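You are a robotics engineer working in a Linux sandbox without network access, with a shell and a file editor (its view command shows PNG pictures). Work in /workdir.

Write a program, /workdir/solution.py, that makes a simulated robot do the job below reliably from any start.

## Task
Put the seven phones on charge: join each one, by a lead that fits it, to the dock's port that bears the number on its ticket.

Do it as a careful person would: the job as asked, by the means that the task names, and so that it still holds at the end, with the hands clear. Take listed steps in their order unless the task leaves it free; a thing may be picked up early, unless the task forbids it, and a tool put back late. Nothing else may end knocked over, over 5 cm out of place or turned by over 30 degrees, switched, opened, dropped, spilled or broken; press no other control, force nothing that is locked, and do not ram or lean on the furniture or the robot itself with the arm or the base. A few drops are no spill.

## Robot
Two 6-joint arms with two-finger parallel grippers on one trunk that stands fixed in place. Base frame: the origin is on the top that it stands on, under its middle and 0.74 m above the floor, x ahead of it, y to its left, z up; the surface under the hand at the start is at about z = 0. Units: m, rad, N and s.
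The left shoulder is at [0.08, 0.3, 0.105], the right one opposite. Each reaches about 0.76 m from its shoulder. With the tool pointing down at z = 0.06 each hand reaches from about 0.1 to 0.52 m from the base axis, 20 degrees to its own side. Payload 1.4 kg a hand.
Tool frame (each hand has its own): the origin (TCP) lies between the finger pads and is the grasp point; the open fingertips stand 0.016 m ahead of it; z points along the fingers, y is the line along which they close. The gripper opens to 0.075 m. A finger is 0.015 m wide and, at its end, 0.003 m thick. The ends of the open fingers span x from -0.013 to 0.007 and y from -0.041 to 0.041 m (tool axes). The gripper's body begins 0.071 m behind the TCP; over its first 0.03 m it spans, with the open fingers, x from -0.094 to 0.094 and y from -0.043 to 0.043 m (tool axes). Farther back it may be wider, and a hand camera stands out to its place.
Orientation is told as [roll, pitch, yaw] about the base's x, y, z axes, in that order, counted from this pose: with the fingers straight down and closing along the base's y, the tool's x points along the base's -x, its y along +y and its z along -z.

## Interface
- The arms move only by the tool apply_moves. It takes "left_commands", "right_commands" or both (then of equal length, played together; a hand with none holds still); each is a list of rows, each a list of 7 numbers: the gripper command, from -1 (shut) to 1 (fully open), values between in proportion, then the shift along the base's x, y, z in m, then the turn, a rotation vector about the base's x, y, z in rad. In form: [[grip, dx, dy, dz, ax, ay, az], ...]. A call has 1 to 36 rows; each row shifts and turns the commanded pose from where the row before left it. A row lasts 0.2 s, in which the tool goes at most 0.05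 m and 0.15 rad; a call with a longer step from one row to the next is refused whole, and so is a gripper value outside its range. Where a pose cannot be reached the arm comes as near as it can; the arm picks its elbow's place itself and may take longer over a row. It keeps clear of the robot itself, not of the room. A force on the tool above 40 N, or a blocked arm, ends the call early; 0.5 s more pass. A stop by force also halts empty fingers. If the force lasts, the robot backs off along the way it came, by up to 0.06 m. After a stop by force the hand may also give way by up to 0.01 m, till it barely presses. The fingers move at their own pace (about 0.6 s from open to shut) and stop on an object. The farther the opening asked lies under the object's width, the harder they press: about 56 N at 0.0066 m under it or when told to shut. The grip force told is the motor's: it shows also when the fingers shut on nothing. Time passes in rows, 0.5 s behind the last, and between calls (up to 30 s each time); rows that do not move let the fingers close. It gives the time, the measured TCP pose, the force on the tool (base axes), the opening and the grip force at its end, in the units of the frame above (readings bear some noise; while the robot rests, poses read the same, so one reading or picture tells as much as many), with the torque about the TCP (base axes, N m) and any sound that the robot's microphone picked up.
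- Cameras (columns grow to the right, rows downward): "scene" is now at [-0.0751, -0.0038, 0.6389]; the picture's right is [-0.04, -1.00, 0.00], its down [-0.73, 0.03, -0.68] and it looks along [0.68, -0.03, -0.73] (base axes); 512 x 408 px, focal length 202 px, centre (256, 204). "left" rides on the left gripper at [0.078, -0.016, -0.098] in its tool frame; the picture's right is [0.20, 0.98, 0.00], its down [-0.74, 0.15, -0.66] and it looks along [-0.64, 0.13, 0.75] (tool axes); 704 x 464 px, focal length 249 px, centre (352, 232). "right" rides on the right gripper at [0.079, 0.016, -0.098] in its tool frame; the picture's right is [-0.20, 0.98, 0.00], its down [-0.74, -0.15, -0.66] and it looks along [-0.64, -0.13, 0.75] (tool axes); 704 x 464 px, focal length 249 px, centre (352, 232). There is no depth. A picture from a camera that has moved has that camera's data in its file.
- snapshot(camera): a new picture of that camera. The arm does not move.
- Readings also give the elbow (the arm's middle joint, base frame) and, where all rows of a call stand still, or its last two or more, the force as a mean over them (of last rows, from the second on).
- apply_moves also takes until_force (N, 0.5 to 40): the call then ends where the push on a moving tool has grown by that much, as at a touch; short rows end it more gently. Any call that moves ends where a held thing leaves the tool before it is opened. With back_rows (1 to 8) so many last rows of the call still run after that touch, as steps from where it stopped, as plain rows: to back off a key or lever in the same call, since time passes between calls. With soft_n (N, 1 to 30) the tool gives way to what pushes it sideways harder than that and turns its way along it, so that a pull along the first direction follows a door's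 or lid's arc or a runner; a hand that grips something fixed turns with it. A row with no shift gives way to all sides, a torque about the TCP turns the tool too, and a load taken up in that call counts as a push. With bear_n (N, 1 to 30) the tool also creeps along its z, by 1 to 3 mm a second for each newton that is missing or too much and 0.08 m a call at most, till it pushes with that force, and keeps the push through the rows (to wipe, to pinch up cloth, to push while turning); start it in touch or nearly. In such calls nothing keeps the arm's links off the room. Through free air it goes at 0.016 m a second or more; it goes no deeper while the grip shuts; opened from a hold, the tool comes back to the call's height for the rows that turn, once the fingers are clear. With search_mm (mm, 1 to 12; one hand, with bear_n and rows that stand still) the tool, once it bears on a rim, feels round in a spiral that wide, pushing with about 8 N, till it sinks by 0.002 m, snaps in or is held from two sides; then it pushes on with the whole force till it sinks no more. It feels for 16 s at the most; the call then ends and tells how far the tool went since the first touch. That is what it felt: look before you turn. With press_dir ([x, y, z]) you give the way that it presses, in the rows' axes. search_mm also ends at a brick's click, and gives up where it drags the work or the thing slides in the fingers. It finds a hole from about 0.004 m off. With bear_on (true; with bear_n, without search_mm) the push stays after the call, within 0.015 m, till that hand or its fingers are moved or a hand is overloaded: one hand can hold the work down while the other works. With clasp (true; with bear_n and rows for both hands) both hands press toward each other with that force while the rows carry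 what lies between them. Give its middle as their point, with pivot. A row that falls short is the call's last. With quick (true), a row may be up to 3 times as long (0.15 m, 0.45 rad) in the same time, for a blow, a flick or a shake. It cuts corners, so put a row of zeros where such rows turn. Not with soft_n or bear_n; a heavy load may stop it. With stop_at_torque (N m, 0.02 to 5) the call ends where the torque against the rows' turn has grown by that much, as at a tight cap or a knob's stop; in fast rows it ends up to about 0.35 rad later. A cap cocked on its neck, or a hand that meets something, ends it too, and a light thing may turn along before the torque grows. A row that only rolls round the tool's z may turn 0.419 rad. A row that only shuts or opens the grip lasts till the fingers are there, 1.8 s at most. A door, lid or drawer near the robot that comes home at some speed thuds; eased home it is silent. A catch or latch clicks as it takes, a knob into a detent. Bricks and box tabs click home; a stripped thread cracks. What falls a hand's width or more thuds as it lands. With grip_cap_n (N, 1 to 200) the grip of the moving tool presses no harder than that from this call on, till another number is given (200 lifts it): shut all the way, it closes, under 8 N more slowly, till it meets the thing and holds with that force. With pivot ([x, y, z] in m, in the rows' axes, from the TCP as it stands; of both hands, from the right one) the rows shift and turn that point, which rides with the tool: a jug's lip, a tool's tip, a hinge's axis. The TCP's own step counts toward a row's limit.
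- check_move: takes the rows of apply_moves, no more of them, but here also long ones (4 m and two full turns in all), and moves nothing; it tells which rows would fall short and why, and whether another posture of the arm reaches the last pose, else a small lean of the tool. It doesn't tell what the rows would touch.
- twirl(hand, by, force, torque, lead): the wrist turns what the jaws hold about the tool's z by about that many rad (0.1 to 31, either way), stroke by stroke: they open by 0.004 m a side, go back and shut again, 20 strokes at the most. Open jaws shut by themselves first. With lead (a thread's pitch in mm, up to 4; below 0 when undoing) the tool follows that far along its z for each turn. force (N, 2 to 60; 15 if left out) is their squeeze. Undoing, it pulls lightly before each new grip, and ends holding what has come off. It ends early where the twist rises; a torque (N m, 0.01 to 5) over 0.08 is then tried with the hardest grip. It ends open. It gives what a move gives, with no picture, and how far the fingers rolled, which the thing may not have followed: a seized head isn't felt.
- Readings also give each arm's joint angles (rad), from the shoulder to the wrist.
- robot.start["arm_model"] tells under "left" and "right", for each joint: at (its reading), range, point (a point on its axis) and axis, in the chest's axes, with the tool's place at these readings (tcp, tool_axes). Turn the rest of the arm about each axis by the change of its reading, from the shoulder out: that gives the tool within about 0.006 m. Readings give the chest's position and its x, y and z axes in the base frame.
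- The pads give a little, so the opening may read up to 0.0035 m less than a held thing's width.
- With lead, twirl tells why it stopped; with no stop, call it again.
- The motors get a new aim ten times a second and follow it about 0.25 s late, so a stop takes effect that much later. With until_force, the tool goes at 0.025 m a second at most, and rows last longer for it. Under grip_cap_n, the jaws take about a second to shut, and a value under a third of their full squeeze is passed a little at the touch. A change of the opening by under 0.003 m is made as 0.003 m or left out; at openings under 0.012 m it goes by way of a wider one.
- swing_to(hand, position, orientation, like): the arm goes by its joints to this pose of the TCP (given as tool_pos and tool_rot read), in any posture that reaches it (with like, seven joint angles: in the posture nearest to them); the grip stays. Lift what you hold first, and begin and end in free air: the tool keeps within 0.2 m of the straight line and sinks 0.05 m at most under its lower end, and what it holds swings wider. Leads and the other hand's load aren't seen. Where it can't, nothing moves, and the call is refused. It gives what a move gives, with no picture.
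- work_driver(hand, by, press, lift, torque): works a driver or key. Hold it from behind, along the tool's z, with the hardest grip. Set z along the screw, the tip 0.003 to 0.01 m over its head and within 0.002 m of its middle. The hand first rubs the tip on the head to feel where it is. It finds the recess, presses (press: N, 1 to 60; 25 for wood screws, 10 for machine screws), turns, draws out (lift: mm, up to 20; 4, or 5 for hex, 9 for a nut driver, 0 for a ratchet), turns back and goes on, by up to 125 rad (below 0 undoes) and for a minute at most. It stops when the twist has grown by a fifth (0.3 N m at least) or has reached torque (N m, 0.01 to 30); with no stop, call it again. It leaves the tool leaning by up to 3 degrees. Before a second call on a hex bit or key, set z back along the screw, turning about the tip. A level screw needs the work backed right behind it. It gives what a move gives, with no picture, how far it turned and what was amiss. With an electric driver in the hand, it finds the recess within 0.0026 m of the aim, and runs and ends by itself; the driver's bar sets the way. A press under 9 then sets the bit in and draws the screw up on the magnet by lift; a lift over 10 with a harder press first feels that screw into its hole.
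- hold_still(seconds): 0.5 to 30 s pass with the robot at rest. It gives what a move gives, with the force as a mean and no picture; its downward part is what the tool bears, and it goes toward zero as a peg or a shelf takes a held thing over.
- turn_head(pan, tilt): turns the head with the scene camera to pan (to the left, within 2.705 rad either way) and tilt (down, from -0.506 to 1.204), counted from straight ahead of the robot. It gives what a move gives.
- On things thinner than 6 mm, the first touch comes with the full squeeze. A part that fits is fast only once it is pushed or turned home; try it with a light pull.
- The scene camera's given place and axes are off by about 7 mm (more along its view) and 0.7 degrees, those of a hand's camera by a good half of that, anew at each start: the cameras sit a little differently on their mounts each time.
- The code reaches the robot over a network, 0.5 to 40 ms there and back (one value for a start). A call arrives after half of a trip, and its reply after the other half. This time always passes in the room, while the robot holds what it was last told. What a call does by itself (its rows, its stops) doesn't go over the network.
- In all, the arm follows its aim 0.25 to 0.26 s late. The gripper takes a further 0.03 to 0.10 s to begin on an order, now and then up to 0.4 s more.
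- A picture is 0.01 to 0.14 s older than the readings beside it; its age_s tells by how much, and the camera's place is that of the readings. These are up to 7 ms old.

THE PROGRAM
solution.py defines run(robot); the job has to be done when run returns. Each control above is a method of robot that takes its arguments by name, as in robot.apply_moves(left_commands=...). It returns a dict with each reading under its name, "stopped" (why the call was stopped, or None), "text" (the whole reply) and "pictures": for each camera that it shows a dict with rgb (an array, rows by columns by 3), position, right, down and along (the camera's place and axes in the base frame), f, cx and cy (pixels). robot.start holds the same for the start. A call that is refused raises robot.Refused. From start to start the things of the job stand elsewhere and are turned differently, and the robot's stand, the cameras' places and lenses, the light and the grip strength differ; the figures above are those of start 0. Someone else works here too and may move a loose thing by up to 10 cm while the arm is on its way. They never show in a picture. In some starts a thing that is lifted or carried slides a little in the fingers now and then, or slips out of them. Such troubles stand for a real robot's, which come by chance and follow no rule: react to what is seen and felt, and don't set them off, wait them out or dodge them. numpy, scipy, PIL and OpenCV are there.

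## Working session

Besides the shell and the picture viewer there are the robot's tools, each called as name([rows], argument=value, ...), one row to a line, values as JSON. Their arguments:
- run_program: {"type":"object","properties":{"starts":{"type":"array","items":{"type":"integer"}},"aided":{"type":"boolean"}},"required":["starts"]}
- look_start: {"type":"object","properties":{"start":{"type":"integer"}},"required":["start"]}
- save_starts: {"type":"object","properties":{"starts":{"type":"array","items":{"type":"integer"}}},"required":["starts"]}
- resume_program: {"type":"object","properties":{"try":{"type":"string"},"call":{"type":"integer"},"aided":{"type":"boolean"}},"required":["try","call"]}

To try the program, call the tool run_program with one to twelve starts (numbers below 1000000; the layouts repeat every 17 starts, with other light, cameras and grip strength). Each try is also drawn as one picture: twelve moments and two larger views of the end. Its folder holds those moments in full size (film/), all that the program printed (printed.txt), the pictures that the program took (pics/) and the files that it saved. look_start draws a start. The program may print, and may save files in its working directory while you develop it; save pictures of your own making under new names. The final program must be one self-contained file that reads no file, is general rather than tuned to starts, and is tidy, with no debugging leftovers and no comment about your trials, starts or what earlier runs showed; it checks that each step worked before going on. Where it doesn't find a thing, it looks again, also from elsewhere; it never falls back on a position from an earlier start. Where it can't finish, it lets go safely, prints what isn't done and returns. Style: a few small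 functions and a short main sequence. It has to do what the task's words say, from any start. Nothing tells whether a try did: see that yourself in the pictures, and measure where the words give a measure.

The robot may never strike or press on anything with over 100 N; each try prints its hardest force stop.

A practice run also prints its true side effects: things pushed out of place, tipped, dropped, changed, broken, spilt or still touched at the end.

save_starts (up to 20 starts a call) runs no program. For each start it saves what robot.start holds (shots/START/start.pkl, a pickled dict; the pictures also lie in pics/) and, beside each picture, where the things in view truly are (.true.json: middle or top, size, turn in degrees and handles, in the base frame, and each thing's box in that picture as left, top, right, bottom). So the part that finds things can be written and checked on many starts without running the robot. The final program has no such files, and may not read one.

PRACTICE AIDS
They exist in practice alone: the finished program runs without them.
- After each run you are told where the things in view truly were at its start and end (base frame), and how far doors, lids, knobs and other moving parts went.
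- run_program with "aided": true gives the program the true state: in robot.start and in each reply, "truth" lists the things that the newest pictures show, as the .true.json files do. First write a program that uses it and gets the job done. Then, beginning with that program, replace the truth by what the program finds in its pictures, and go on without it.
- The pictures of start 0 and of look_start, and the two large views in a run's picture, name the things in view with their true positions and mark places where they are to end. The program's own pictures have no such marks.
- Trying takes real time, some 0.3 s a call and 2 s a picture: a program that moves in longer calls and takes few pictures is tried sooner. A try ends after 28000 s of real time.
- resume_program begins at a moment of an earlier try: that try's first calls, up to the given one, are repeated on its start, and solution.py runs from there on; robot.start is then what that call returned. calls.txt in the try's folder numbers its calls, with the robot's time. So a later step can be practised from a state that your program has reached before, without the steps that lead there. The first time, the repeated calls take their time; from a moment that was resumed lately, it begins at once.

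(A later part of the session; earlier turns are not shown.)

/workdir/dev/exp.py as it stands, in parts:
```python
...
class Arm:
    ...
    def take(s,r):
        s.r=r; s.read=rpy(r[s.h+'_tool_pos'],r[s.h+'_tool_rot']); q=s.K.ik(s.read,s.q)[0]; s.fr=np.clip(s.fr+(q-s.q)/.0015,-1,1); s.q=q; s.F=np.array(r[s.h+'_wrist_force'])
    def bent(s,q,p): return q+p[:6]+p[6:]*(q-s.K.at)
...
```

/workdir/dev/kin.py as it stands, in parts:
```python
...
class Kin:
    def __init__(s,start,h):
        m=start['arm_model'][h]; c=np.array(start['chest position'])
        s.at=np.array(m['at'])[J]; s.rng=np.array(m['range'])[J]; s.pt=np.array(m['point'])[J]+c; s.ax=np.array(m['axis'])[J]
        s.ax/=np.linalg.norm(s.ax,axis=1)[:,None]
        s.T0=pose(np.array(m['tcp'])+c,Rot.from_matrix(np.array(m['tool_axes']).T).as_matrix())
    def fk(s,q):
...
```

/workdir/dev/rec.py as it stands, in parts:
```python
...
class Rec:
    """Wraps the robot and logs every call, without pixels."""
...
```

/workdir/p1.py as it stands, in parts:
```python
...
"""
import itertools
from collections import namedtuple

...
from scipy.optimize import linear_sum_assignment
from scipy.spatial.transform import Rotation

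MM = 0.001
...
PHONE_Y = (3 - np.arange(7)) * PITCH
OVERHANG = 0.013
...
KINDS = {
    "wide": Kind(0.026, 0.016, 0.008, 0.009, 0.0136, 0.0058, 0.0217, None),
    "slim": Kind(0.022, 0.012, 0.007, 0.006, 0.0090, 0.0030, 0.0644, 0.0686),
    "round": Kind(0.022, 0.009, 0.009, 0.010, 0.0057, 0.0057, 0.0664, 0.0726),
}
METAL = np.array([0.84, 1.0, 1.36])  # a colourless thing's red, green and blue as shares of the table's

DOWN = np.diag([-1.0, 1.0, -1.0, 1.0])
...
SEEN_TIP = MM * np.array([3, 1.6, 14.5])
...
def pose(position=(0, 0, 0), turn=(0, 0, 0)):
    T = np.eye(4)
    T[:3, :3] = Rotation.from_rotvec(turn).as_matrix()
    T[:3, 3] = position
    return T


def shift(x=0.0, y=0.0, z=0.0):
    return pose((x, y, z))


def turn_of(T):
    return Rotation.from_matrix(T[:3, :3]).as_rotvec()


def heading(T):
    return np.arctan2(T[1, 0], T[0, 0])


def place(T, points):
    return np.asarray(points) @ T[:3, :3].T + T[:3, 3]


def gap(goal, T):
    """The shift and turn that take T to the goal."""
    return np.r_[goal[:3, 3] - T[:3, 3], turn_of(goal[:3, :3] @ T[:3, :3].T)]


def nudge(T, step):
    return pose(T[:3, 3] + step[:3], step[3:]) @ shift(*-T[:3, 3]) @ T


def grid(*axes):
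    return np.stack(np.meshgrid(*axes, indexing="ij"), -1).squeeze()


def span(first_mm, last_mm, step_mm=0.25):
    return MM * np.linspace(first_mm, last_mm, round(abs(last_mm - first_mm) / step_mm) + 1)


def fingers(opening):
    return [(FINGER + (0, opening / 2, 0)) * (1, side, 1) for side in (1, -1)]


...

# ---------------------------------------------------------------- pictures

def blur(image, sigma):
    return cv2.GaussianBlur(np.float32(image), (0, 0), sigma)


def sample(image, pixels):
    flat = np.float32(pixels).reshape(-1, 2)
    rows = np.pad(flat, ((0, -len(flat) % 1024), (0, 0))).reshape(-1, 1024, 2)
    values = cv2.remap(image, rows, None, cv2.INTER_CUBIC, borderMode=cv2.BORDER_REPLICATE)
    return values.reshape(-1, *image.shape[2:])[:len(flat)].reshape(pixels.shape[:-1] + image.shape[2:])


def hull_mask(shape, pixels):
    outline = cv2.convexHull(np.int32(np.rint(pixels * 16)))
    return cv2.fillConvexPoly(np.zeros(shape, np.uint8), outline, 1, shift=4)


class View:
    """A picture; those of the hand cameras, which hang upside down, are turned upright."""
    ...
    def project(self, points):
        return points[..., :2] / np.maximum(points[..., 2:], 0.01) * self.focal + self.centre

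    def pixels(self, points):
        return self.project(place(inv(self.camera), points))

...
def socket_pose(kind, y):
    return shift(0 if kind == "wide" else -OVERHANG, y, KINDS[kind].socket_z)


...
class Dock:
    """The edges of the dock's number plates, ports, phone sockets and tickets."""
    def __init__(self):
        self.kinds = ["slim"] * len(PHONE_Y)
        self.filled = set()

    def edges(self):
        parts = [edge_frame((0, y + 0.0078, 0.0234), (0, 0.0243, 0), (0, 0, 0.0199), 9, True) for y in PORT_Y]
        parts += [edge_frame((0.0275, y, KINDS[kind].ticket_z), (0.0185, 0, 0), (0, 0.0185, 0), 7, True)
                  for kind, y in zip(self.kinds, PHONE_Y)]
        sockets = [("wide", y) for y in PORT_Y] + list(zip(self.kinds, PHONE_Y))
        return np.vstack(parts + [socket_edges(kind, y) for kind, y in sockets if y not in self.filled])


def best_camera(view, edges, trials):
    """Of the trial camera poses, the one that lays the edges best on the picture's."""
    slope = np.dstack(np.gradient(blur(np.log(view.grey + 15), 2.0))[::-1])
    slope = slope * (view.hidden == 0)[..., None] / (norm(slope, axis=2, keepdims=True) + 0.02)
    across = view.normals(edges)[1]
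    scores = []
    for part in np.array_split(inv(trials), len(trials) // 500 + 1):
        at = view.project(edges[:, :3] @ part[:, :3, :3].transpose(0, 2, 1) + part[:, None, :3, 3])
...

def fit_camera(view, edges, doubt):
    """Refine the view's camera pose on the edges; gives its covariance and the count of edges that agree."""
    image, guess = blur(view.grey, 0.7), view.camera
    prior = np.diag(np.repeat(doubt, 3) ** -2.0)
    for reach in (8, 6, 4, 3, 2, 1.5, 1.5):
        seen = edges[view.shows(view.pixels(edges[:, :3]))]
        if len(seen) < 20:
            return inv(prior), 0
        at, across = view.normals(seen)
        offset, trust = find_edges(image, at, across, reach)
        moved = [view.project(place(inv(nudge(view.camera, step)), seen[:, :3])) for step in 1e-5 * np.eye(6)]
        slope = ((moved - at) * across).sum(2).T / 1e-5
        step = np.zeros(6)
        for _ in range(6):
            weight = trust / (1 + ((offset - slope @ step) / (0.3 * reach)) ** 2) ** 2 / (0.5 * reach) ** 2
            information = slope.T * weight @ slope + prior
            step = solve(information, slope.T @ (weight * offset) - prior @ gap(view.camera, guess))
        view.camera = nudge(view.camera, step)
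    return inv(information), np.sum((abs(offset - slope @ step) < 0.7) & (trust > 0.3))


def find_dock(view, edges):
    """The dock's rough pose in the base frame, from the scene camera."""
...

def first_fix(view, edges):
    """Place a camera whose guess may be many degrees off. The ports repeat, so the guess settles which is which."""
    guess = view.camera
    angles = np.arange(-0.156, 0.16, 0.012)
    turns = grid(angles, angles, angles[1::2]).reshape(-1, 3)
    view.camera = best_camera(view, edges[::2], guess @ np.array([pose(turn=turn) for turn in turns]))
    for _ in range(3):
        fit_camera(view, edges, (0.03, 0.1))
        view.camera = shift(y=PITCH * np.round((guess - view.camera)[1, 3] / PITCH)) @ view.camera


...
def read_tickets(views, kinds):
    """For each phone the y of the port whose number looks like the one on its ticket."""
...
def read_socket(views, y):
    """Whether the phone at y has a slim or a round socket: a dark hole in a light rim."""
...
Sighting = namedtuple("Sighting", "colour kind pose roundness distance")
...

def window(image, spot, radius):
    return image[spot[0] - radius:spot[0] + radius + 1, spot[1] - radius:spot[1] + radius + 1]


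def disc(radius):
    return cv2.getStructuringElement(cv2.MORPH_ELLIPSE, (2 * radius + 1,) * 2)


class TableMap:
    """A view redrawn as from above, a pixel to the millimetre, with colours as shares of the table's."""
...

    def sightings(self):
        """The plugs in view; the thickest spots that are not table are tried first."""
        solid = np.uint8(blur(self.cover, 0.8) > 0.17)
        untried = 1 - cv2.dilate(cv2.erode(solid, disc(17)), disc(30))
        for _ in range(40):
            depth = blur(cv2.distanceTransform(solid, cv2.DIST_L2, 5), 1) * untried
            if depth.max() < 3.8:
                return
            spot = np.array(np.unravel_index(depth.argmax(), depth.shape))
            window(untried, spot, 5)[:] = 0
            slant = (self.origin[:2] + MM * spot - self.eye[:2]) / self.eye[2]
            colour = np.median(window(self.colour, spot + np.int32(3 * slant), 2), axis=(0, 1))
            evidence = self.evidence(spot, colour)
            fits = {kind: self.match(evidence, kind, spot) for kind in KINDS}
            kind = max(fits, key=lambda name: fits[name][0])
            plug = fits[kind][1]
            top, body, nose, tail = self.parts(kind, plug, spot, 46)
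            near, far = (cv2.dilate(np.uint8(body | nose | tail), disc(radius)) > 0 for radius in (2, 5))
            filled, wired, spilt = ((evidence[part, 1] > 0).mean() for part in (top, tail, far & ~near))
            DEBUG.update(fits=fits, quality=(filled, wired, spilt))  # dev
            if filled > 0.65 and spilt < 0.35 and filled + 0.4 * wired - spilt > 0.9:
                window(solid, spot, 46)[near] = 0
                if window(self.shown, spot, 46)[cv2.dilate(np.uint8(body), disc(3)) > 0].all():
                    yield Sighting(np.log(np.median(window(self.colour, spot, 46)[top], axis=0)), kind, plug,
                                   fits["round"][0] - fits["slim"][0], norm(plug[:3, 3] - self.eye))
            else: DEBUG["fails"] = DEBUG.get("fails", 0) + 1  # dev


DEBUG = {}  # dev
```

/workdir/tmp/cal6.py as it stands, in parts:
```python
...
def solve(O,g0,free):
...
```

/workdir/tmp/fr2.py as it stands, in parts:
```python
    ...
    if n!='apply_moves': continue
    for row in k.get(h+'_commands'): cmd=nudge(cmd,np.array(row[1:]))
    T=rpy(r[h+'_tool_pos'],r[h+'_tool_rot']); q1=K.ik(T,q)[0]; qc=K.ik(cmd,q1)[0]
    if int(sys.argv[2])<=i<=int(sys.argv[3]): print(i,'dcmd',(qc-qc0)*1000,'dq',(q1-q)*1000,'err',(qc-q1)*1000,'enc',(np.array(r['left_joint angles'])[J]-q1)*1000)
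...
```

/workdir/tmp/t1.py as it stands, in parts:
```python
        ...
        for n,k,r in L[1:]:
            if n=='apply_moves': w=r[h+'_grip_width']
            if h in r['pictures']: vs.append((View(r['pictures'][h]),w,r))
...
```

View /workdir/tmp/a.png

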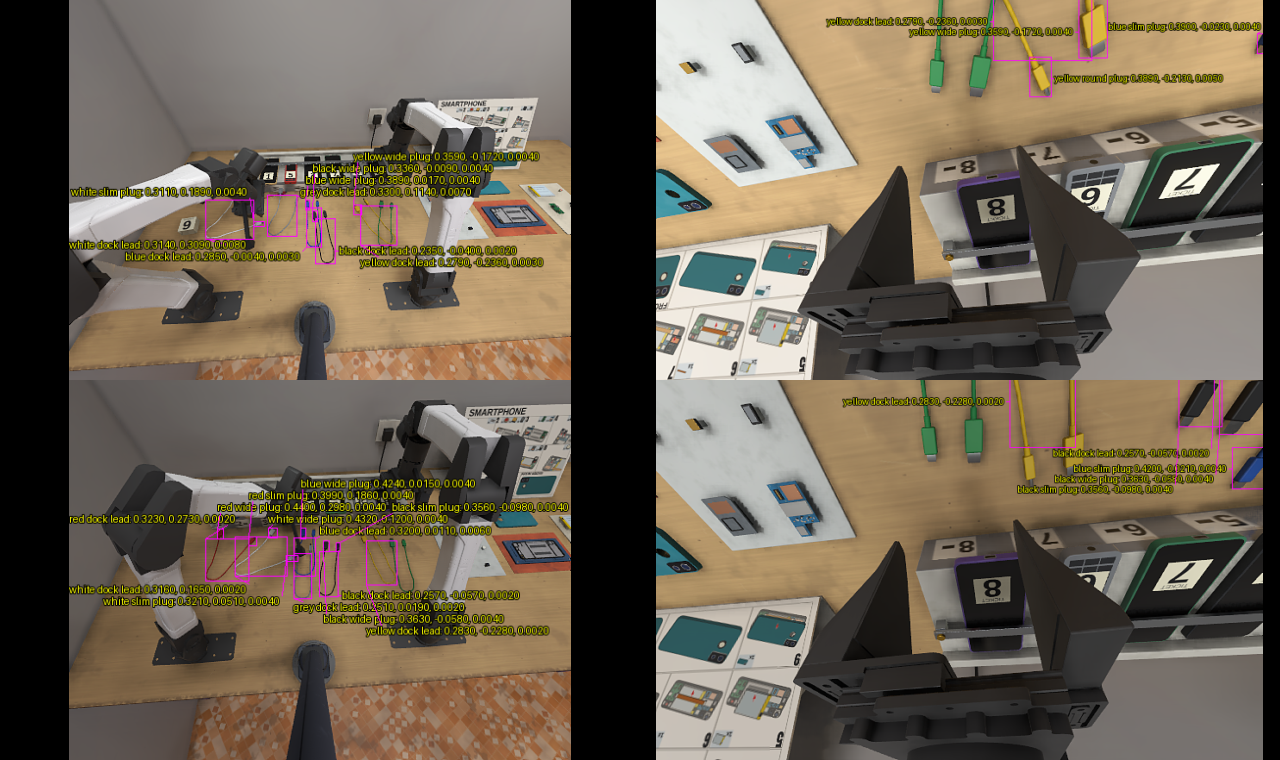

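```bash
cd /workdir && python - <<'E'
s=open('p1.py').read()
s=s.replace('''METAL = np.array([0.84, 1.0, 1.36])  # a colourless thing's red, green and blue as shares of the table's
''','''# Red, green and blue as shares of the table's, which takes out the light and the camera's cast.
METAL = np.array([0.84, 1.0, 1.36])
COLOURS = {"black": (0.31, 0.38, 0.52), "grey": (0.88, 1.07, 1.52), "white": (1.32, 1.58, 2.14),
           "red": (1.11, 0.44, 0.55), "yellow": (1.3, 1.31, 0.52), "green": (0.37, 1.0, 0.82),
           "blue": (0.33, 0.64, 1.6)}
''')
s=s.replace("import itertools\n","").replace("from scipy.spatial.transform","from scipy.spatial.distance import cdist\nfrom scipy.spatial.transform")
s=s.replace('''    prior = np.diag(np.repeat(doubt, 3) ** -2.0)
''','''    prior = inv(doubt)
''').replace("return inv(prior), 0","return doubt, 0").replace("fit_camera(view, edges, (0.03, 0.1))","fit_camera(view, edges, spread(0.03, 0.1))")
s=s.replace('''def grid(*axes):''','''def spread(metres, radians):
    return np.diag(np.repeat([metres, radians], 3) ** 2)


def grid(*axes):''')
s=s.replace('''def first_fix(view, edges):''','''def aim_camera(view, edges, steps):
    """Turn the view's camera to where it fits the edges best, by at most so many steps of three pixels."""
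    angles = 0.012 * np.arange(-steps, steps + 1)
    turns = grid(angles, angles, angles[1::2]).reshape(-1, 3)
    view.camera = best_camera(view, edges[::2], view.camera @ np.array([pose(turn=turn) for turn in turns]))


def first_fix(view, edges):''').replace('''    angles = np.arange(-0.156, 0.16, 0.012)
    turns = grid(angles, angles, angles[1::2]).reshape(-1, 3)
    view.camera = best_camera(view, edges[::2], guess @ np.array([pose(turn=turn) for turn in turns]))
''','''    aim_camera(view, edges, 13)
''')
s=s.replace('''        self.kinds = ["slim"] * len(PHONE_Y)
        self.filled = set()
''','''        self.pose = np.eye(4)
        self.kinds = ["slim"] * len(PHONE_Y)
        self.filled = {}
''').replace('''if y not in self.filled])
''','''if y not in self.filled])

    def clearance(self, points):
        """How near the points come to the dock, its phones and the plugs that are in."""
        x, z = points[:, 0], points[:, 2]
        gaps = [np.maximum(-x, z - 0.06), np.maximum(-OVERHANG - x, abs(z - 0.069) - 0.011)]
        gaps += [cdist(points, place(socket_pose(kind, y), grid(span(-5, -35, 5), 0, 0))) - 0.009
                 for y, kind in self.filled.items()]
        return min(part.min() for part in gaps)
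''')
s=s.replace('''def window(image, spot, radius):''','''def colour_name(colour):
    gaps = {name: norm(np.log(colour / known)) for name, known in COLOURS.items()}
    return min(gaps, key=gaps.get) if min(gaps.values()) < 0.55 else None


def window(image, spot, radius):''')
s=s.replace('''    def sightings(self):
        """The plugs in view;''','''    def sightings(self, wanted):
        """The plugs of the wanted colours;''').replace("for _ in range(40):","for _ in range(60):")
s=s.replace('''            evidence = self.evidence(spot, colour)
            fits''','''            if colour_name(colour) not in wanted:
                continue
            evidence = self.evidence(spot, colour)
            fits''').replace("Sighting(np.log(np.median(window(self.colour, spot, 46)[top], axis=0)), kind, plug,\n                                   fits","Sighting(colour_name(colour), kind, plug, fits").replace('''fits["slim"][0], norm(plug''','''fits["slim"][0],\n                                   norm(plug''')
s=s.replace('''

DEBUG = {}  # dev
''','''DEBUG = {}  # dev
''')
open('p1.py','w').write(s)
E
cat > p2.py <<'E'


# ---------------------------------------------------------------- the arms

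JOINTS = [0, 1, 3, 4, 5, 6]
STIFFNESS = np.array([80, 80, 80, 10, 10, 10.0])
FULL_OPENING = 0.075
TRAVEL_Z = 0.105


def hand_at(tip, yaw=0.0, tilt=0.2):
    """The tool's pose with the fingertips at that point, leaning forward by the tilt."""
    return pose(tip, (0, 0, yaw)) @ pose(turn=(0, -tilt, 0)) @ DOWN @ shift(z=-0.016)


class Chain:
    """An arm's kinematics in the base frame."""

    def __init__(self, start, side):
        model, chest = start["arm_model"][side], np.array(start["chest position"])
        self.rest, self.limits, points, axes = (np.array(model[key])[JOINTS] for key in ("at", "range", "point", "axis"))
        self.points, self.axes = points + chest, axes / norm(axes, axis=1, keepdims=True)
        self.tool = pose(model["tcp"] + chest, turn_of(np.array(model["tool_axes"]).T))

    def forward(self, angles, held=np.eye(4)):
        """The pose of what the tool holds, and its Jacobian."""
        T, points, axes = np.eye(4), [], []
        for point, axis, angle in zip(self.points, self.axes, angles - self.rest):
            points.append(place(T, point))
            axes.append(T[:3, :3] @ axis)
            T = T @ pose(point, axis * angle) @ shift(*-point)
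        T = T @ self.tool @ held
        return T, np.hstack([np.cross(axes, T[:3, 3] - points), axes]).T

    def inverse(self, goal, angles):
        for _ in range(40):
            T, jacobian = self.forward(angles)
            step = solve(jacobian.T @ jacobian + 1e-5 * np.eye(6), jacobian.T @ gap(goal, T))
            angles = angles + step / max(1, abs(step).max() / 0.3)
            if abs(step).max() < 1e-5:
                break
        return angles


class Arm:
    """An arm that learns from each picture of the dock how far its joints truly lie from their readings."""

    def __init__(self, robot, side, dock):
        self.robot, self.side, self.dock = robot, side, dock
        self.sign = 1 if side == "left" else -1
        self.chain = Chain(robot.start, side)
        self.angles = self.chain.rest
        self.given_mount = self.mount = inv(self.chain.tool) @ View(robot.start["pictures"][side]).camera
        self.bias, self.doubt = np.zeros(9), np.diag([0.05] * 6 + [0.01] * 3) ** 2
        self.opening = FULL_OPENING
        self.read(robot.start)

    def read(self, reply):
        turn = Rotation.from_euler("xyz", reply[self.side + "_tool_rot"]).as_rotvec()
        angles = self.chain.inverse(pose(reply[self.side + "_tool_pos"], turn) @ DOWN, self.angles)
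        self.doubt[:6, :6] += np.diag(0.002 ** 2 + (0.02 * (angles - self.angles)) ** 2)
        self.angles, self.width = angles, reply[self.side + "_grip_width"]
        self.stopped, self.snapped = reply.get("stopped"), "snap" in reply.get("text", "")
        if self.stopped or "reach" in reply.get("text", ""): note("!!", reply["text"].split("\n")[0][:150])  # dev

    def base(self):
        return inv(self.dock.pose) @ shift(*self.bias[6:])

    def tool(self):
        return self.base() @ self.chain.forward(self.angles + self.bias[:6])[0]

    def angles_for(self, tool):
        return self.chain.inverse(inv(self.base()) @ tool, self.chain.rest) - self.bias[:6]

    def reaches(self, tool):
        angles = self.angles_for(tool)
        miss = gap(tool, self.base() @ self.chain.forward(angles + self.bias[:6])[0])
        low, high = self.chain.limits.T
        return norm(miss) < 1e-3 and (angles > low + (0.1, 0.1, 0.45, 0.1, 0.2, 0.1)).all() and (angles < high - 0.1).all()

    def send(self, targets, pace=0.035, rows_at_least=1, rest=1):
        """Move in straight lines through the poses of these joint readings."""
        grip, rows = 2 * self.opening / FULL_OPENING - 1, []
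        poses = [self.chain.forward(angles)[0] for angles in [self.angles, *targets]]
        for step in map(gap, poses[1:], poses):
            count = max(rows_at_least, int(np.ceil(max(norm(step[:3]), norm(step[3:]) / 3.5) / pace)))
            rows += [[grip, *map(float, step / count)]] * count
        rows += [[grip] + [0.0] * 6] * rest
        for first in range(0, len(rows), 36):
            self.read(self.robot.apply_moves(**{self.side + "_commands": rows[first:first + 36]}))
            if self.stopped:
                break

    def move(self, *tools, **how):
        self.send([self.angles_for(tool) for tool in tools], **how)

    def grip(self, opening):
        self.opening = opening
        self.send([])

    def raised(self, tool):
        """The pose at travelling height over this one, drawn back from the phones."""
        x, _, z = place(tool, (0, 0, 0.016))
        return shift(min(0, -0.05 - x), 0, max(0, TRAVEL_Z - z)) @ tool

    def travel(self, *tools):
        self.move(self.raised(self.tool()), self.raised(tools[0]), *tools, rows_at_least=0)

    def park(self):
        spot = inv(self.dock.pose) @ hand_at((0.28, 0.46 * self.sign, 0.16), tilt=0.3)
        if norm(gap(spot, self.tool())[:3]) > 0.04:
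            self.travel(spot)

    def snapshot(self):
        view = View(self.robot.snapshot(camera=self.side)["pictures"][self.side])
        self.angles = view.angles = self.chain.inverse(view.camera @ inv(self.given_mount), self.angles)
        return view

    def locate(self, view, search):
        """Place the view's camera by the dock, and correct the joints' bias by it as a Kalman filter does."""
        for finger in fingers(self.width):
            view.hidden |= cv2.dilate(hull_mask(view.grey.shape, view.project(place(inv(self.mount), finger))), disc(2))
        camera, jacobian = self.chain.forward(view.angles + self.bias[:6], self.mount)
        slope = np.kron(np.eye(2), self.base()[:3, :3]) @ np.hstack([jacobian, np.eye(6, 3)])
        view.camera = guess = self.base() @ camera
        expected = slope @ self.doubt @ slope.T + spread(0.0002, 0.0005)
        search(view, self.dock.edges())
        left, agreeing = fit_camera(view, self.dock.edges(), guess, expected)
        note("  look", self.side, agreeing, show(gap(view.camera, guess)))  # dev
        if agreeing < 50:
            view.camera = guess
            return view
        gain = self.doubt @ slope.T @ inv(expected)
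        self.bias = self.bias + gain @ gap(view.camera, guess)
        self.doubt -= gain @ (expected - left) @ gain.T
        keep(self, view)  # dev
        return view

    def look(self):
        return self.locate(self.snapshot(), aim_camera)

    def calibrate(self, views):
        """Find the camera's true place on the hand from where it sees the open fingertips."""
        view, brightest = views[0], np.max([view.grey for view in views], 0)
        rows, sides = [], []
        for side in (1, -1):
            tip = (SEEN_TIP + (0, self.width / 2, 0)) * (1, side, 1)
            around = view.project(place(inv(self.given_mount), tip)) + grid(span(-30, 30), span(-45, 25)) / MM
            patch = sample(brightest, around)
            labels = cv2.connectedComponents(np.uint8(patch < np.percentile(patch, (5, 60)).mean()))[1]
            finger = around[labels == 1 + np.bincount(labels[:, 0], minlength=2)[1:].argmax()]
            end = finger[finger[:, 1] > finger[:, 1].max() - 2].mean(0)
            ray = self.given_mount[:3, :3] @ np.r_[(end - view.centre) / view.focal, 1]
            rows.append(np.eye(3) - np.outer(ray, ray) / (ray @ ray))
            sides.append(rows[-1] @ tip)
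        self.mount = pose(solve(sum(rows), sum(sides)), turn_of(self.given_mount))
        note("mount", self.side, show(gap(self.mount, self.given_mount)))  # dev

    def outline(self, tool, opening):
        """Points all over the fingers, the gripper's body and the camera."""
        blades = [np.linspace(finger[:8], finger[4:], 8).reshape(-1, 2, 2, 3) for finger in fingers(opening)]
        parts = [np.linspace(blade[:, 0], blade[:, 1], 6) for blade in blades]
        parts.append(grid(span(-80, 10, 15), span(-50, 50, 10), span(-71, -101, 15)))
        parts.append(place(self.mount, grid(span(-22, 22, 11), span(-22, 22, 11), span(-25, 0, 12.5))))
        return place(tool, np.vstack([part.reshape(-1, 3) for part in parts]))


# ---------------------------------------------------------------- plugging in

def creep(arm, pin, error):
    """Shift the pin's tip a little, mostly by the joints that have the least play."""
    jacobian = arm.base()[:3, :3] @ arm.chain.forward(arm.angles + arm.bias[:6], pin)[1][:3]
    share = np.diag([0.05, 1, 1, 0.3, 3, 0]) @ jacobian.T
    arm.send([arm.angles + share @ solve(jacobian @ share, error)])


def line_up(arm, pin, mouth):
    """Bring the pin's tip to the socket's mouth, looking after each step."""
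    for _ in range(14):
        arm.look()
        error = gap(mouth, arm.tool() @ pin)[:3]
        aside = norm(error[1:])
        note("   line", show(gap(arm.tool() @ pin, mouth)), "true", true_gap(mouth))  # dev
        if error[0] < 1.2 * MM and aside < 0.9 * MM:
            return True
        stand_off = 0 if aside < 0.9 * MM else 2 * MM
        creep(arm, pin, np.clip(error - (stand_off, 0, 0), -4 * MM, 4 * MM))
    return False


def press_home(arm, pin, length):
    """Push harder and harder until the plug snaps in; the joints' give under that load is made up in advance."""
    start, ordered = arm.angles, np.zeros(6)
    jacobian = arm.chain.forward(start + arm.bias[:6], pin)[1]
    ahead = np.r_[arm.dock.pose[:3, 0], 0, 0, 0]
    for force in (2, 5, 8, 12, 16, 19, 22, 25):
        depth = np.clip(ahead @ jacobian @ (arm.angles - start) + 2 * MM, 0, length + MM)
        step = jacobian.T @ ahead * force / STIFFNESS + solve(jacobian, ahead * depth) - ordered
        arm.send([arm.angles + step], rows_at_least=2, rest=0)
        ordered += step
        note("   push", force, show(jacobian @ (arm.angles - start)), arm.robot.last[arm.side + "_wrist_force"], arm.snapped)  # dev
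        missed = force >= 12 and ahead @ jacobian @ (arm.angles - start) < 3.5 * MM
        if arm.snapped or arm.stopped or missed:
            break
    home = arm.snapped
    if not arm.stopped:
        arm.send([2 * arm.angles - start - ordered], rows_at_least=3, rest=0)
    return home or arm.snapped


def plug_in(arm, held, kind, socket):
    """Carry the held plug to the socket and seat it; on a miss, feel a little to each side."""
    pin = held @ shift(KINDS[kind].pin)
    lifted = shift(-0.015, 0, socket[2, 3] + 0.025) @ arm.tool()
    arm.move(lifted, *(shift(x, 0, z) @ socket @ inv(pin) for x, z in ((-0.045, 0.025), (-0.025, 0), (-0.01, 0))),
             pace=0.025)
    for y, z in MM * np.array([(0, 0), (0, -1.8), (0, 1.8), (2, 0), (-2, 0)]):
        if not holds(arm, kind):
            return False
        if line_up(arm, pin, socket @ shift(0, y, z)) and press_home(arm, pin, KINDS[kind].pin):
            return True
        arm.move(shift(-0.006) @ socket @ inv(pin))
    return False


def holds(arm, kind):
    return abs(arm.width + 1.1 * MM - KINDS[kind].width) < 1.2 * MM


def let_go(arm):
    arm.grip(arm.width + 0.014)
    arm.move(shift(-0.015, 0, 0.03) @ arm.tool(), rest=0)


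# ---------------------------------------------------------------- the job

Grasp = namedtuple("Grasp", "arm twist tilt direct")


class Plug:
    """One end of a lead."""

    def __init__(self, colour, kind):
        self.colour, self.kind = colour, kind
        self.pose = self.socket = None
        self.distance, self.roundness, self.weight = np.inf, 0.0, 1e-9
        self.seated, self.tries = False, 0

    def hand(self, grasp, height, at=None):
        """The tool's pose for gripping this plug, where it lies or at another place."""
        at = self.pose if at is None else at
        back = KINDS[self.kind].length - (0.003 if grasp.direct else 0.01)
        return hand_at(np.r_[place(at, (-back, 0, 0))[:2], height], heading(at) + grasp.twist, grasp.tilt)


class Job:
    def __init__(self, robot):
        self.robot, self.dock = robot, Dock()
        self.arms = [Arm(robot, side, self.dock) for side in ("left", "right")]
        self.wide = {colour: Plug(colour, "wide") for colour in COLOURS}
        self.small = {colour: Plug(colour, "slim") for colour in COLOURS}
        self.ports = None

    def use(self, arm):
        self.arms[arm is self.arms[0]].park()
        return arm

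    def arm_near(self, x, y):
        return self.arms[int(place(self.dock.pose, (x, y, 0))[1] < 0)]

    def take_in(self, view, wanted):
        """Note where the view shows loose plugs of these colours; gives those plugs."""
        self.map, found = TableMap(view), []
        for seen in self.map.sightings(wanted):
            plug = (self.wide if seen.kind == "wide" else self.small)[seen.colour]
            note("    saw", seen.colour, seen.kind, flat(seen.pose), round(seen.roundness), round(seen.distance * 1000), off(seen), np.round(DEBUG["quality"], 1))  # dev
            if plug.seated or plug in found:
                continue
            weight = (0.02 + abs(place(inv(seen.pose), self.map.eye)[1])) ** -2
            plug.roundness += weight * seen.roundness
            plug.weight += weight
            if seen.distance < max(plug.distance, 0.3):
                plug.pose, plug.distance = seen.pose, seen.distance
                found.append(plug)
        return found

    def overlook(self, x, y):
        arm = self.use(self.arm_near(x, y))
        arm.opening = FULL_OPENING
        arm.travel(hand_at((np.clip(x, -0.27, -0.11), y, TRAVEL_Z)))
        return arm

    def survey(self):
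        """Find the dock, read its sockets and tickets and find the leads; looks again from elsewhere if need be."""
        for arm in self.arms:
            arm.park()
        scene = View(self.robot.snapshot(camera="scene")["pictures"]["scene"], 1)
        self.dock.pose = find_dock(scene, self.dock.edges())
        note("dock", flat(self.dock.pose))  # dev
        views = []
        for x in (-0.17, -0.24, -0.13):
            for arm in self.arms:
                shots = []
                for y in np.linspace(0.29 * arm.sign, 0.03 * arm.sign - self.dock.pose[1, 3], 4):
                    self.use(arm).travel(hand_at((x, y, TRAVEL_Z)))
                    shots.append(arm.snapshot())
                arm.calibrate(shots)
                for view in shots[::-1]:
                    views.append(arm.locate(view, first_fix))
                    self.take_in(view, COLOURS)
            kinds = [read_socket(views, y) for y in PHONE_Y]
            if all(kinds):
                self.dock.kinds, self.ports = kinds, read_tickets(views, kinds)
            note(kinds, self.ports)  # dev
            if self.ports is not None and all(plug.pose is not None for plug in self.plugs()):
                break
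        return self.ports is not None

    def plugs(self):
        return [*self.wide.values(), *self.small.values()]

    def assign(self):
        """Give each phone a lead that fits it and lies near; leads that are plugged in stay."""
        cost = np.zeros((len(COLOURS), len(PHONE_Y)))
        for row, wide, small in zip(cost, self.wide.values(), self.small.values()):
            row -= small.roundness / small.weight * (np.array(self.dock.kinds) == "round")
            for plug, ys in ((wide, self.ports), (small, PHONE_Y)):
                if plug.seated:
                    row += 1e6 * abs(ys - plug.socket[1, 3])
                elif plug.pose is not None:
                    row += (ys - plug.pose[1, 3]) ** 2
        for colour, phone in zip(COLOURS, linear_sum_assignment(cost)[1]):
            self.small[colour].kind = self.dock.kinds[phone]
            self.small[colour].socket = socket_pose(self.dock.kinds[phone], PHONE_Y[phone])
            self.wide[colour].socket = socket_pose("wide", self.ports[phone])

    def find(self, plug):
        """Look for the plug where it last lay, then all over the table."""
        x, y = (plug.socket if plug.pose is None else plug.pose)[:2, 3]
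        others = sorted(grid((-0.14, -0.26), span(-350, 350, 100)).reshape(-1, 2), key=lambda spot: norm(spot - (x, y)))
        return any(plug in self.take_in(self.overlook(*spot).look(), COLOURS) for spot in [(x - 0.04, y), *others])

    def choose_grasp(self, plug):
        """A grasp by which the plug can go into its socket; failing that, one by which it can be laid elsewhere."""
        first = self.arm_near(*(plug.pose + plug.socket)[:2, 3] / 2)
        arms = sorted(self.arms, key=lambda arm: arm is not first)
        grasps = [Grasp(arm, 0, tilt, True) for tilt in (0.72, 0.5)[:1 + (plug.kind != "wide")] for arm in arms]
        grasps += [Grasp(arm, about + twist, tilt, False) for twist in (0, 0.3, -0.3, 0.6, -0.6, 0.9, -0.9)
                   for about in (0, np.pi) for tilt in (0.3, 0.72) for arm in arms]
        for grasp in grasps:
            hand = plug.hand(grasp, 0)
            needed = [hand, grasp.arm.raised(hand)] + [plug.hand(grasp, plug.socket[2, 3], plug.socket)] * grasp.direct
            if self.dock.clearance(grasp.arm.outline(hand, 0.03)) > 0.003 and all(map(grasp.arm.reaches, needed)):
                return grasp
        return None

    def pick(self, plug, grasp):
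        """Grip the plug; gives its pose in the tool's frame, or None."""
        arm = self.use(grasp.arm)
        arm.opening = KINDS[plug.kind].width + 0.012 + 0.025 * abs(np.sin(grasp.twist))
        arm.travel(plug.hand(grasp, 0.04))
        before = plug.pose
        if plug not in self.take_in(arm.look(), [plug.colour]) or norm(gap(plug.pose, before)[:3]) > 0.008:
            return None
        plug.pose = nudge(before, gap(plug.pose, before) / 2)
        arm.move(plug.hand(grasp, 0.015))
        arm.look()
        arm.move(plug.hand(grasp, 0), rows_at_least=2, rest=0)
        arm.grip(0)
        arm.look()
        held = inv(arm.tool() @ DOWN) @ shift(z=KINDS[plug.kind].height / 2 - plug.pose[2, 3]) @ plug.pose
        note("  held", show(gap(held, np.eye(4))), "width", arm.width, "tip z", place(arm.tool(), (0, 0, 0.016))[2].round(4))  # dev
        return DOWN @ pose(held[:3, 3] * (1, 0, 1), turn_of(held) * (0, 1, 0))

    def lay_down(self, plug, grasp):
        """Put what the hand holds on a free spot, pointing at the dock, on the way to its socket."""
        arm = grasp.arm
        x, y = place(arm.tool(), (0, 0, 0.016))[:2]
        spots = sorted(grid((-0.11, -0.14), y + span(-150, 150, 25)).reshape(-1, 2), key=lambda spot: abs(spot[1] - plug.socket[1, 3]))
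        hand = next(hand for hand in (hand_at((*spot, 0.004), 0, grasp.tilt) for spot in spots) if arm.reaches(hand))
        arm.move(shift(-0.03, 0, 0.02) @ arm.tool(), shift(z=0.03) @ hand, hand, pace=0.025)

    def connect(self, plug):
        """One try at getting the plug into its socket."""
        plug.tries += 1
        focus(plug)  # dev
        if not self.find(plug):
            return
        self.assign()
        grasp = self.choose_grasp(plug)
        note("==", plug.colour, plug.kind, "try", plug.tries, flat(plug.pose), "to", flat(plug.socket), grasp and (grasp.arm.side, *grasp[1:]))  # dev
        held = grasp and self.pick(plug, grasp)
        if held is None:
            return
        if grasp.direct and holds(grasp.arm, plug.kind) and plug_in(grasp.arm, held, plug.kind, plug.socket):
            plug.seated = True
            self.dock.filled[plug.socket[1, 3]] = plug.kind
            note("SEATED", plug.colour, plug.kind)  # dev
        elif grasp.arm.width > 0.002:
            self.lay_down(plug, grasp)
        let_go(grasp.arm)


def run(robot):
    robot = recorded(robot)  # dev
    job = Job(robot)
    if job.survey():
        job.assign()
        for plugs in (job.wide, job.small):
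            while loose := [plug for plug in plugs.values() if not plug.seated and plug.tries < 3]:
                job.connect(min(loose, key=lambda plug: (plug.tries, 1 if plug.pose is None else -plug.pose[0, 3])))
    for y in (0.2, 0.02, -0.2): job.overlook(-0.2, y).look()  # dev
    for arm in job.arms:
        arm.park()
    for plug in job.plugs():
        if not plug.seated:
            print(f"Not done: the {plug.kind} plug of the {plug.colour} lead is not in.")
    note("END", sum(plug.seated for plug in job.plugs()), "\n" * 3000)  # dev
E
cat > dev/trail.py <<'E'


import os, sys, pickle, time  # dev
sys.path.insert(0, '/workdir/dev')
from rec import Rec
np.set_printoptions(suppress=True, linewidth=220, precision=1)
G = {}
def recorded(robot):
    G['r'] = Rec(robot); G['f'] = open('views.pkl', 'wb'); G['t'] = 0; G['d'] = []
    return G['r']
def note(*a):
    if 'r' not in G: return
    G['t'] = getattr(G['r'], '__dict__').get('last', {}).get('t', G['t'])
    print(G['r'].n, f"{G['t']:.0f}s", *[' '.join(str(x).split()).replace('[ ', '[').replace(' ]', ']') if isinstance(x, np.ndarray) else x for x in a], flush=True)
def show(d): return np.r_[d[:3] * 1000, np.degrees(d[3:])]
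def flat(T): return np.rint(np.r_[T[:2, 3] * 1000, np.degrees(heading(T))]).astype(int)
def keep(arm, view):
    if 'f' in G: pickle.dump((G['r'].n, arm.side, view.angles, view.camera, arm.mount, arm.width, arm.bias), G['f']); G['f'].flush()
def focus(plug): G['plug'] = plug
def truth_of(colour, wide):
    for t in G['r'].last.get('truth') or []:
        w = t['name'].split()
        if w[-1] == 'plug' and w[0] == colour and (w[1] == 'wide') == wide:
            k = KINDS[w[1]]
            return pose(t['centre'], (0, 0, np.radians(t['yaw'] + 90))) @ pose(turn=(0, np.radians(90 - t['tilt']), 0)) @ shift((k.length - k.pin) / 2)
def true_dock(): return shift(0.4582, np.median(G['d'] or [0]))
def off(seen):
    T = truth_of(seen.colour, seen.kind == 'wide') if 'r' in G else None
    if T is None: return ''
    if 'plug' not in G: G['d'].append(T[1, 3] - seen.pose[1, 3])
    d = inv(T) @ true_dock() @ seen.pose
    return np.r_[d[:2, 3] * 1000, np.degrees(heading(d))]
def true_gap(mouth):
    p = G['plug']; T = truth_of(p.colour, p.kind == 'wide')
    return None if T is None else show(gap(inv(true_dock()) @ T @ shift(KINDS[p.kind].pin), mouth))
E
cat > build.sh <<'E'
cd /workdir
if [ "$1" = final ]; then cat p1.py p2.py | grep -v '# dev$' > solution.py; else cat p1.py p2.py dev/trail.py > solution.py; fi
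python -c "import solution"
E
python - <<'E'
s=open('/workdir/p1.py').read()
s=s.replace("def fit_camera(view, edges, doubt):","def fit_camera(view, edges, guess, doubt):").replace('''    image, guess = blur(view.grey, 0.7), view.camera
    prior = inv(doubt)
''','''    image, prior = blur(view.grey, 0.7), inv(doubt)
''').replace("fit_camera(view, edges, spread(0.03, 0.1))","fit_camera(view, edges, view.camera, spread(0.03, 0.1))").replace("def aim_camera(view, edges, steps):","def aim_camera(view, edges, steps=3):")
open('/workdir/p1.py','w').write(s)
E
bash build.sh
```

```text
(no output)
```

run_program(starts=[0,9,12,13], aided=true)

```text
start 0: the program ran to its end; ended at 1409 s after 1324 calls; force stops 12, the hardest at 76 N; side effects: none; picture: runs/011_start0/film.png
truly, at the start (base frame, m): white dock lead middle [0.201, 0.233, 0.002]; white wide plug middle [0.306, 0.244, 0.004], turned -95.0 degrees; white slim plug middle [0.303, 0.205, 0.004], turned -95.0 degrees; red dock lead middle [0.295, 0.15, 0.002]; red wide plug middle [0.392, 0.191, 0.004], turned -75.0 degrees; red slim plug middle [0.402, 0.152, 0.004], turned -78.0 degrees; grey dock lead middle [0.301, 0.078, 0.002]; grey wide plug middle [0.402, 0.095, 0.004], turned -88.0 degrees; grey round plug middle [0.409, 0.058, 0.005], turned -96.0 degrees; blue dock lead middle [0.285, -0.004, 0.003]; blue wide plug middle [0.389, 0.017, 0.004], turned -90.0 degrees; blue slim plug middle [0.39, -0.023, 0.004], turned -90.0 degrees; black dock lead middle [0.235, -0.04, 0.002]; black wide plug middle [0.336, -0.009, 0.004], turned -84.0 degrees; yellow dock lead middle [0.279, -0.236, 0.003]; yellow wide plug middle [0.359, -0.172, 0.004], turned -71.0 degrees
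truly, at the end (base frame, m): white dock lead middle [0.346, 0.232, 0.025]; white wide plug middle [0.45, 0.298, 0.022], turned -90.0 degrees; red dock lead middle [0.379, 0.237, 0.007]; red wide plug middle [0.447, 0.209, 0.022], turned -86.0 degrees; red slim plug middle [0.443, 0.14, 0.004], turned -147.0 degrees; grey dock lead middle [0.371, -0.042, 0.018]; grey wide plug middle [0.419, -0.207, 0.004], turned 23.0 degrees; grey round plug middle [0.438, 0.078, 0.066], turned 92.0 degrees; blue dock lead middle [0.408, -0.04, 0.006]; blue wide plug middle [0.396, 0.087, 0.004], turned -120.0 degrees; blue slim plug middle [0.28, -0.056, 0.004], turned 92.0 degrees; black dock lead middle [0.301, -0.164, 0.007]; black wide plug middle [0.369, -0.224, 0.009], turned -83.0 degrees; black slim plug middle [0.395, -0.1, 0.005], turned -68.0 degrees; yellow dock lead middle [0.381, -0.206, 0.01]; yellow wide plug middle [0.448, -0.143, 0.021], turned -85.0 degrees

start 9: the program ran to its end; ended at 1816 s after 1924 calls; force stops 34, the hardest at 46 N; side effects: none; picture: runs/011_start9/film.png
truly, at the start (base frame, m): white dock lead middle [0.246, 0.172, 0.002]; white wide plug middle [0.349, 0.201, 0.004], turned -86.0 degrees; white slim plug middle [0.352, 0.161, 0.004], turned -86.0 degrees; red dock lead middle [0.254, 0.093, 0.002]; red wide plug middle [0.359, 0.078, 0.004], turned -109.0 degrees; red slim plug middle [0.346, 0.039, 0.004], turned -110.0 degrees; grey dock lead middle [0.32, 0.095, 0.003]; grey wide plug middle [0.426, 0.092, 0.004], turned -104.0 degrees; grey round plug middle [0.419, 0.052, 0.005], turned -101.0 degrees; blue dock lead middle [0.255, -0.084, 0.002]; blue wide plug middle [0.36, -0.096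, 0.004], turned -108.0 degrees; blue slim plug middle [0.349, -0.134, 0.004], turned -108.0 degrees; black dock lead middle [0.324, -0.244, 0.003]; black wide plug middle [0.411, -0.189, 0.004], turned -72.0 degrees; black slim plug middle [0.431, -0.225, 0.004], turned -73.0 degrees; yellow dock lead middle [0.233, -0.206, 0.002]
truly, at the end (base frame, m): white dock lead middle [0.327, 0.15, 0.021]; white wide plug middle [0.392, 0.235, 0.004], turned -57.0 degrees; white slim plug middle [0.437, 0.154, 0.065], turned -90.0 degrees; red dock lead middle [0.345, 0.13, 0.026]; red wide plug middle [0.449, 0.197, 0.022], turned -87.0 degrees; red slim plug middle [0.437, 0.066, 0.064], turned -90.0 degrees; grey dock lead middle [0.262, -0.151, 0.005]; grey wide plug middle [0.362, -0.128, 0.011], turned -80.0 degrees; grey round plug middle [0.298, -0.05, 0.005], turned -16.0 degrees; blue dock lead middle [0.334, -0.106, 0.007]; blue wide plug middle [0.382, 0.006, 0.006], turned -42.0 degrees; blue slim plug middle [0.444, -0.125, 0.009], turned -84.0 degrees; black dock lead middle [0.326, -0.152, 0.007]; black wide plug middle [0.391, -0.227, 0.007], turned -150.0 degrees; black slim plug middle [0.375, -0.247, 0.004], turned -145.0 degrees; yellow dock lead middle [0.267, -0.234, 0.003]

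start 12: the program ran to its end; ended at 1344 s after 1536 calls; force stops 20, the hardest at 43 N; side effects: none; picture: runs/011_start12/film.png
truly, at the start (base frame, m): white dock lead middle [0.178, 0.137, 0.002]; white wide plug middle [0.282, 0.159, 0.004], turned -89.0 degrees; white slim plug middle [0.283, 0.119, 0.004], turned -89.0 degrees; red dock lead middle [0.322, 0.258, 0.002]; red wide plug middle [0.42, 0.22, 0.004], turned -123.0 degrees; red slim plug middle [0.399, 0.185, 0.004], turned -123.0 degrees; grey dock lead middle [0.251, 0.019, 0.002]; grey wide plug middle [0.356, 0.032, 0.004], turned -94.0 degrees; blue dock lead middle [0.32, 0.012, 0.006]; blue wide plug middle [0.424, 0.019, 0.004], turned -97.0 degrees; blue slim plug middle [0.42, -0.021, 0.004], turned -97.0 degrees; black dock lead middle [0.257, -0.057, 0.002]; black wide plug middle [0.363, -0.058, 0.004], turned -102.0 degrees; black slim plug middle [0.356, -0.098, 0.004], turned -102.0 degrees; yellow dock lead middle [0.283, -0.228, 0.002]; yellow wide plug middle [0.382, -0.189, 0.004], turned -80.0 degrees
truly, at the end (base frame, m): white dock lead middle [0.316, 0.258, 0.007]; white wide plug middle [0.449, 0.298, 0.022], turned -89.0 degrees; white slim plug middle [0.365, 0.162, 0.004], turned -113.0 degrees; red dock lead middle [0.34, 0.218, 0.006]; red wide plug middle [0.449, 0.21, 0.022], turned -92.0 degrees; red slim plug middle [0.428, 0.166, 0.004], turned -105.0 degrees; grey dock lead middle [0.297, -0.019, 0.004]; grey wide plug middle [0.379, -0.071, 0.007], turned -132.0 degrees; grey round plug middle [0.402, -0.007, 0.005], turned -76.0 degrees; blue dock lead middle [0.266, 0.051, 0.006]; blue wide plug middle [0.369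, 0.118, 0.007], turned -78.0 degrees; blue slim plug middle [0.361, -0.007, 0.006], turned -100.0 degrees; black dock lead middle [0.288, -0.291, 0.015]; black wide plug middle [0.447, -0.232, 0.023], turned -83.0 degrees; black slim plug middle [0.214, -0.368, 0.007], turned 102.0 degrees; yellow dock lead middle [0.355, -0.2, 0.024]

start 13: the program ran to its end; ended at 1200 s after 1089 calls; force stops 9, the hardest at 40 N; side effects: none; picture: runs/011_start13/film.png
truly, at the start (base frame, m): white dock lead middle [0.257, 0.336, 0.003]; white wide plug middle [0.354, 0.379, 0.004], turned -81.0 degrees; white slim plug middle [0.363, 0.339, 0.004], turned -78.0 degrees; red dock lead middle [0.241, 0.313, 0.004]; red wide plug middle [0.346, 0.294, 0.004], turned -112.0 degrees; red slim plug middle [0.33, 0.256, 0.004], turned -108.0 degrees; grey dock lead middle [0.325, 0.189, 0.002]; grey wide plug middle [0.415, 0.244, 0.004], turned -69.0 degrees; grey round plug middle [0.431, 0.208, 0.005], turned -69.0 degrees; blue dock lead middle [0.263, 0.044, 0.003]; blue wide plug middle [0.358, 0.095, 0.004], turned -73.0 degrees; blue slim plug middle [0.365, 0.059, 0.004], turned -72.0 degrees; black dock lead middle [0.267, 0.016, 0.005]; black wide plug middle [0.372, 0.008, 0.004], turned -105.0 degrees; black slim plug middle [0.363, -0.03, 0.004], turned -101.0 degrees; yellow dock lead middle [0.295, -0.123, 0.002]
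truly, at the end (base frame, m): white dock lead middle [0.339, 0.372, 0.008]; white wide plug middle [0.449, 0.397, 0.022], turned -89.0 degrees; white slim plug middle [0.424, 0.293, 0.004], turned -125.0 degrees; red dock lead middle [0.325, 0.321, 0.006]; red wide plug middle [0.448, 0.31, 0.022], turned -90.0 degrees; red slim plug middle [0.353, 0.216, 0.004], turned -141.0 degrees; grey dock lead middle [0.326, 0.065, 0.017]; grey wide plug middle [0.449, 0.046, 0.022], turned -90.0 degrees; grey round plug middle [0.351, 0.176, 0.005], turned -49.0 degrees; blue dock lead middle [0.322, 0.087, 0.005]; blue wide plug middle [0.338, 0.236, 0.009], turned -38.0 degrees; blue slim plug middle [0.43, 0.071, 0.004], turned -44.0 degrees; black dock lead middle [0.349, -0.048, 0.016]; black wide plug middle [0.449, -0.13, 0.022], turned -90.0 degrees; black slim plug middle [0.425, 0.047, 0.007], turned 108.0 degrees; yellow dock lead middle [0.313, -0.076, 0.004]
```

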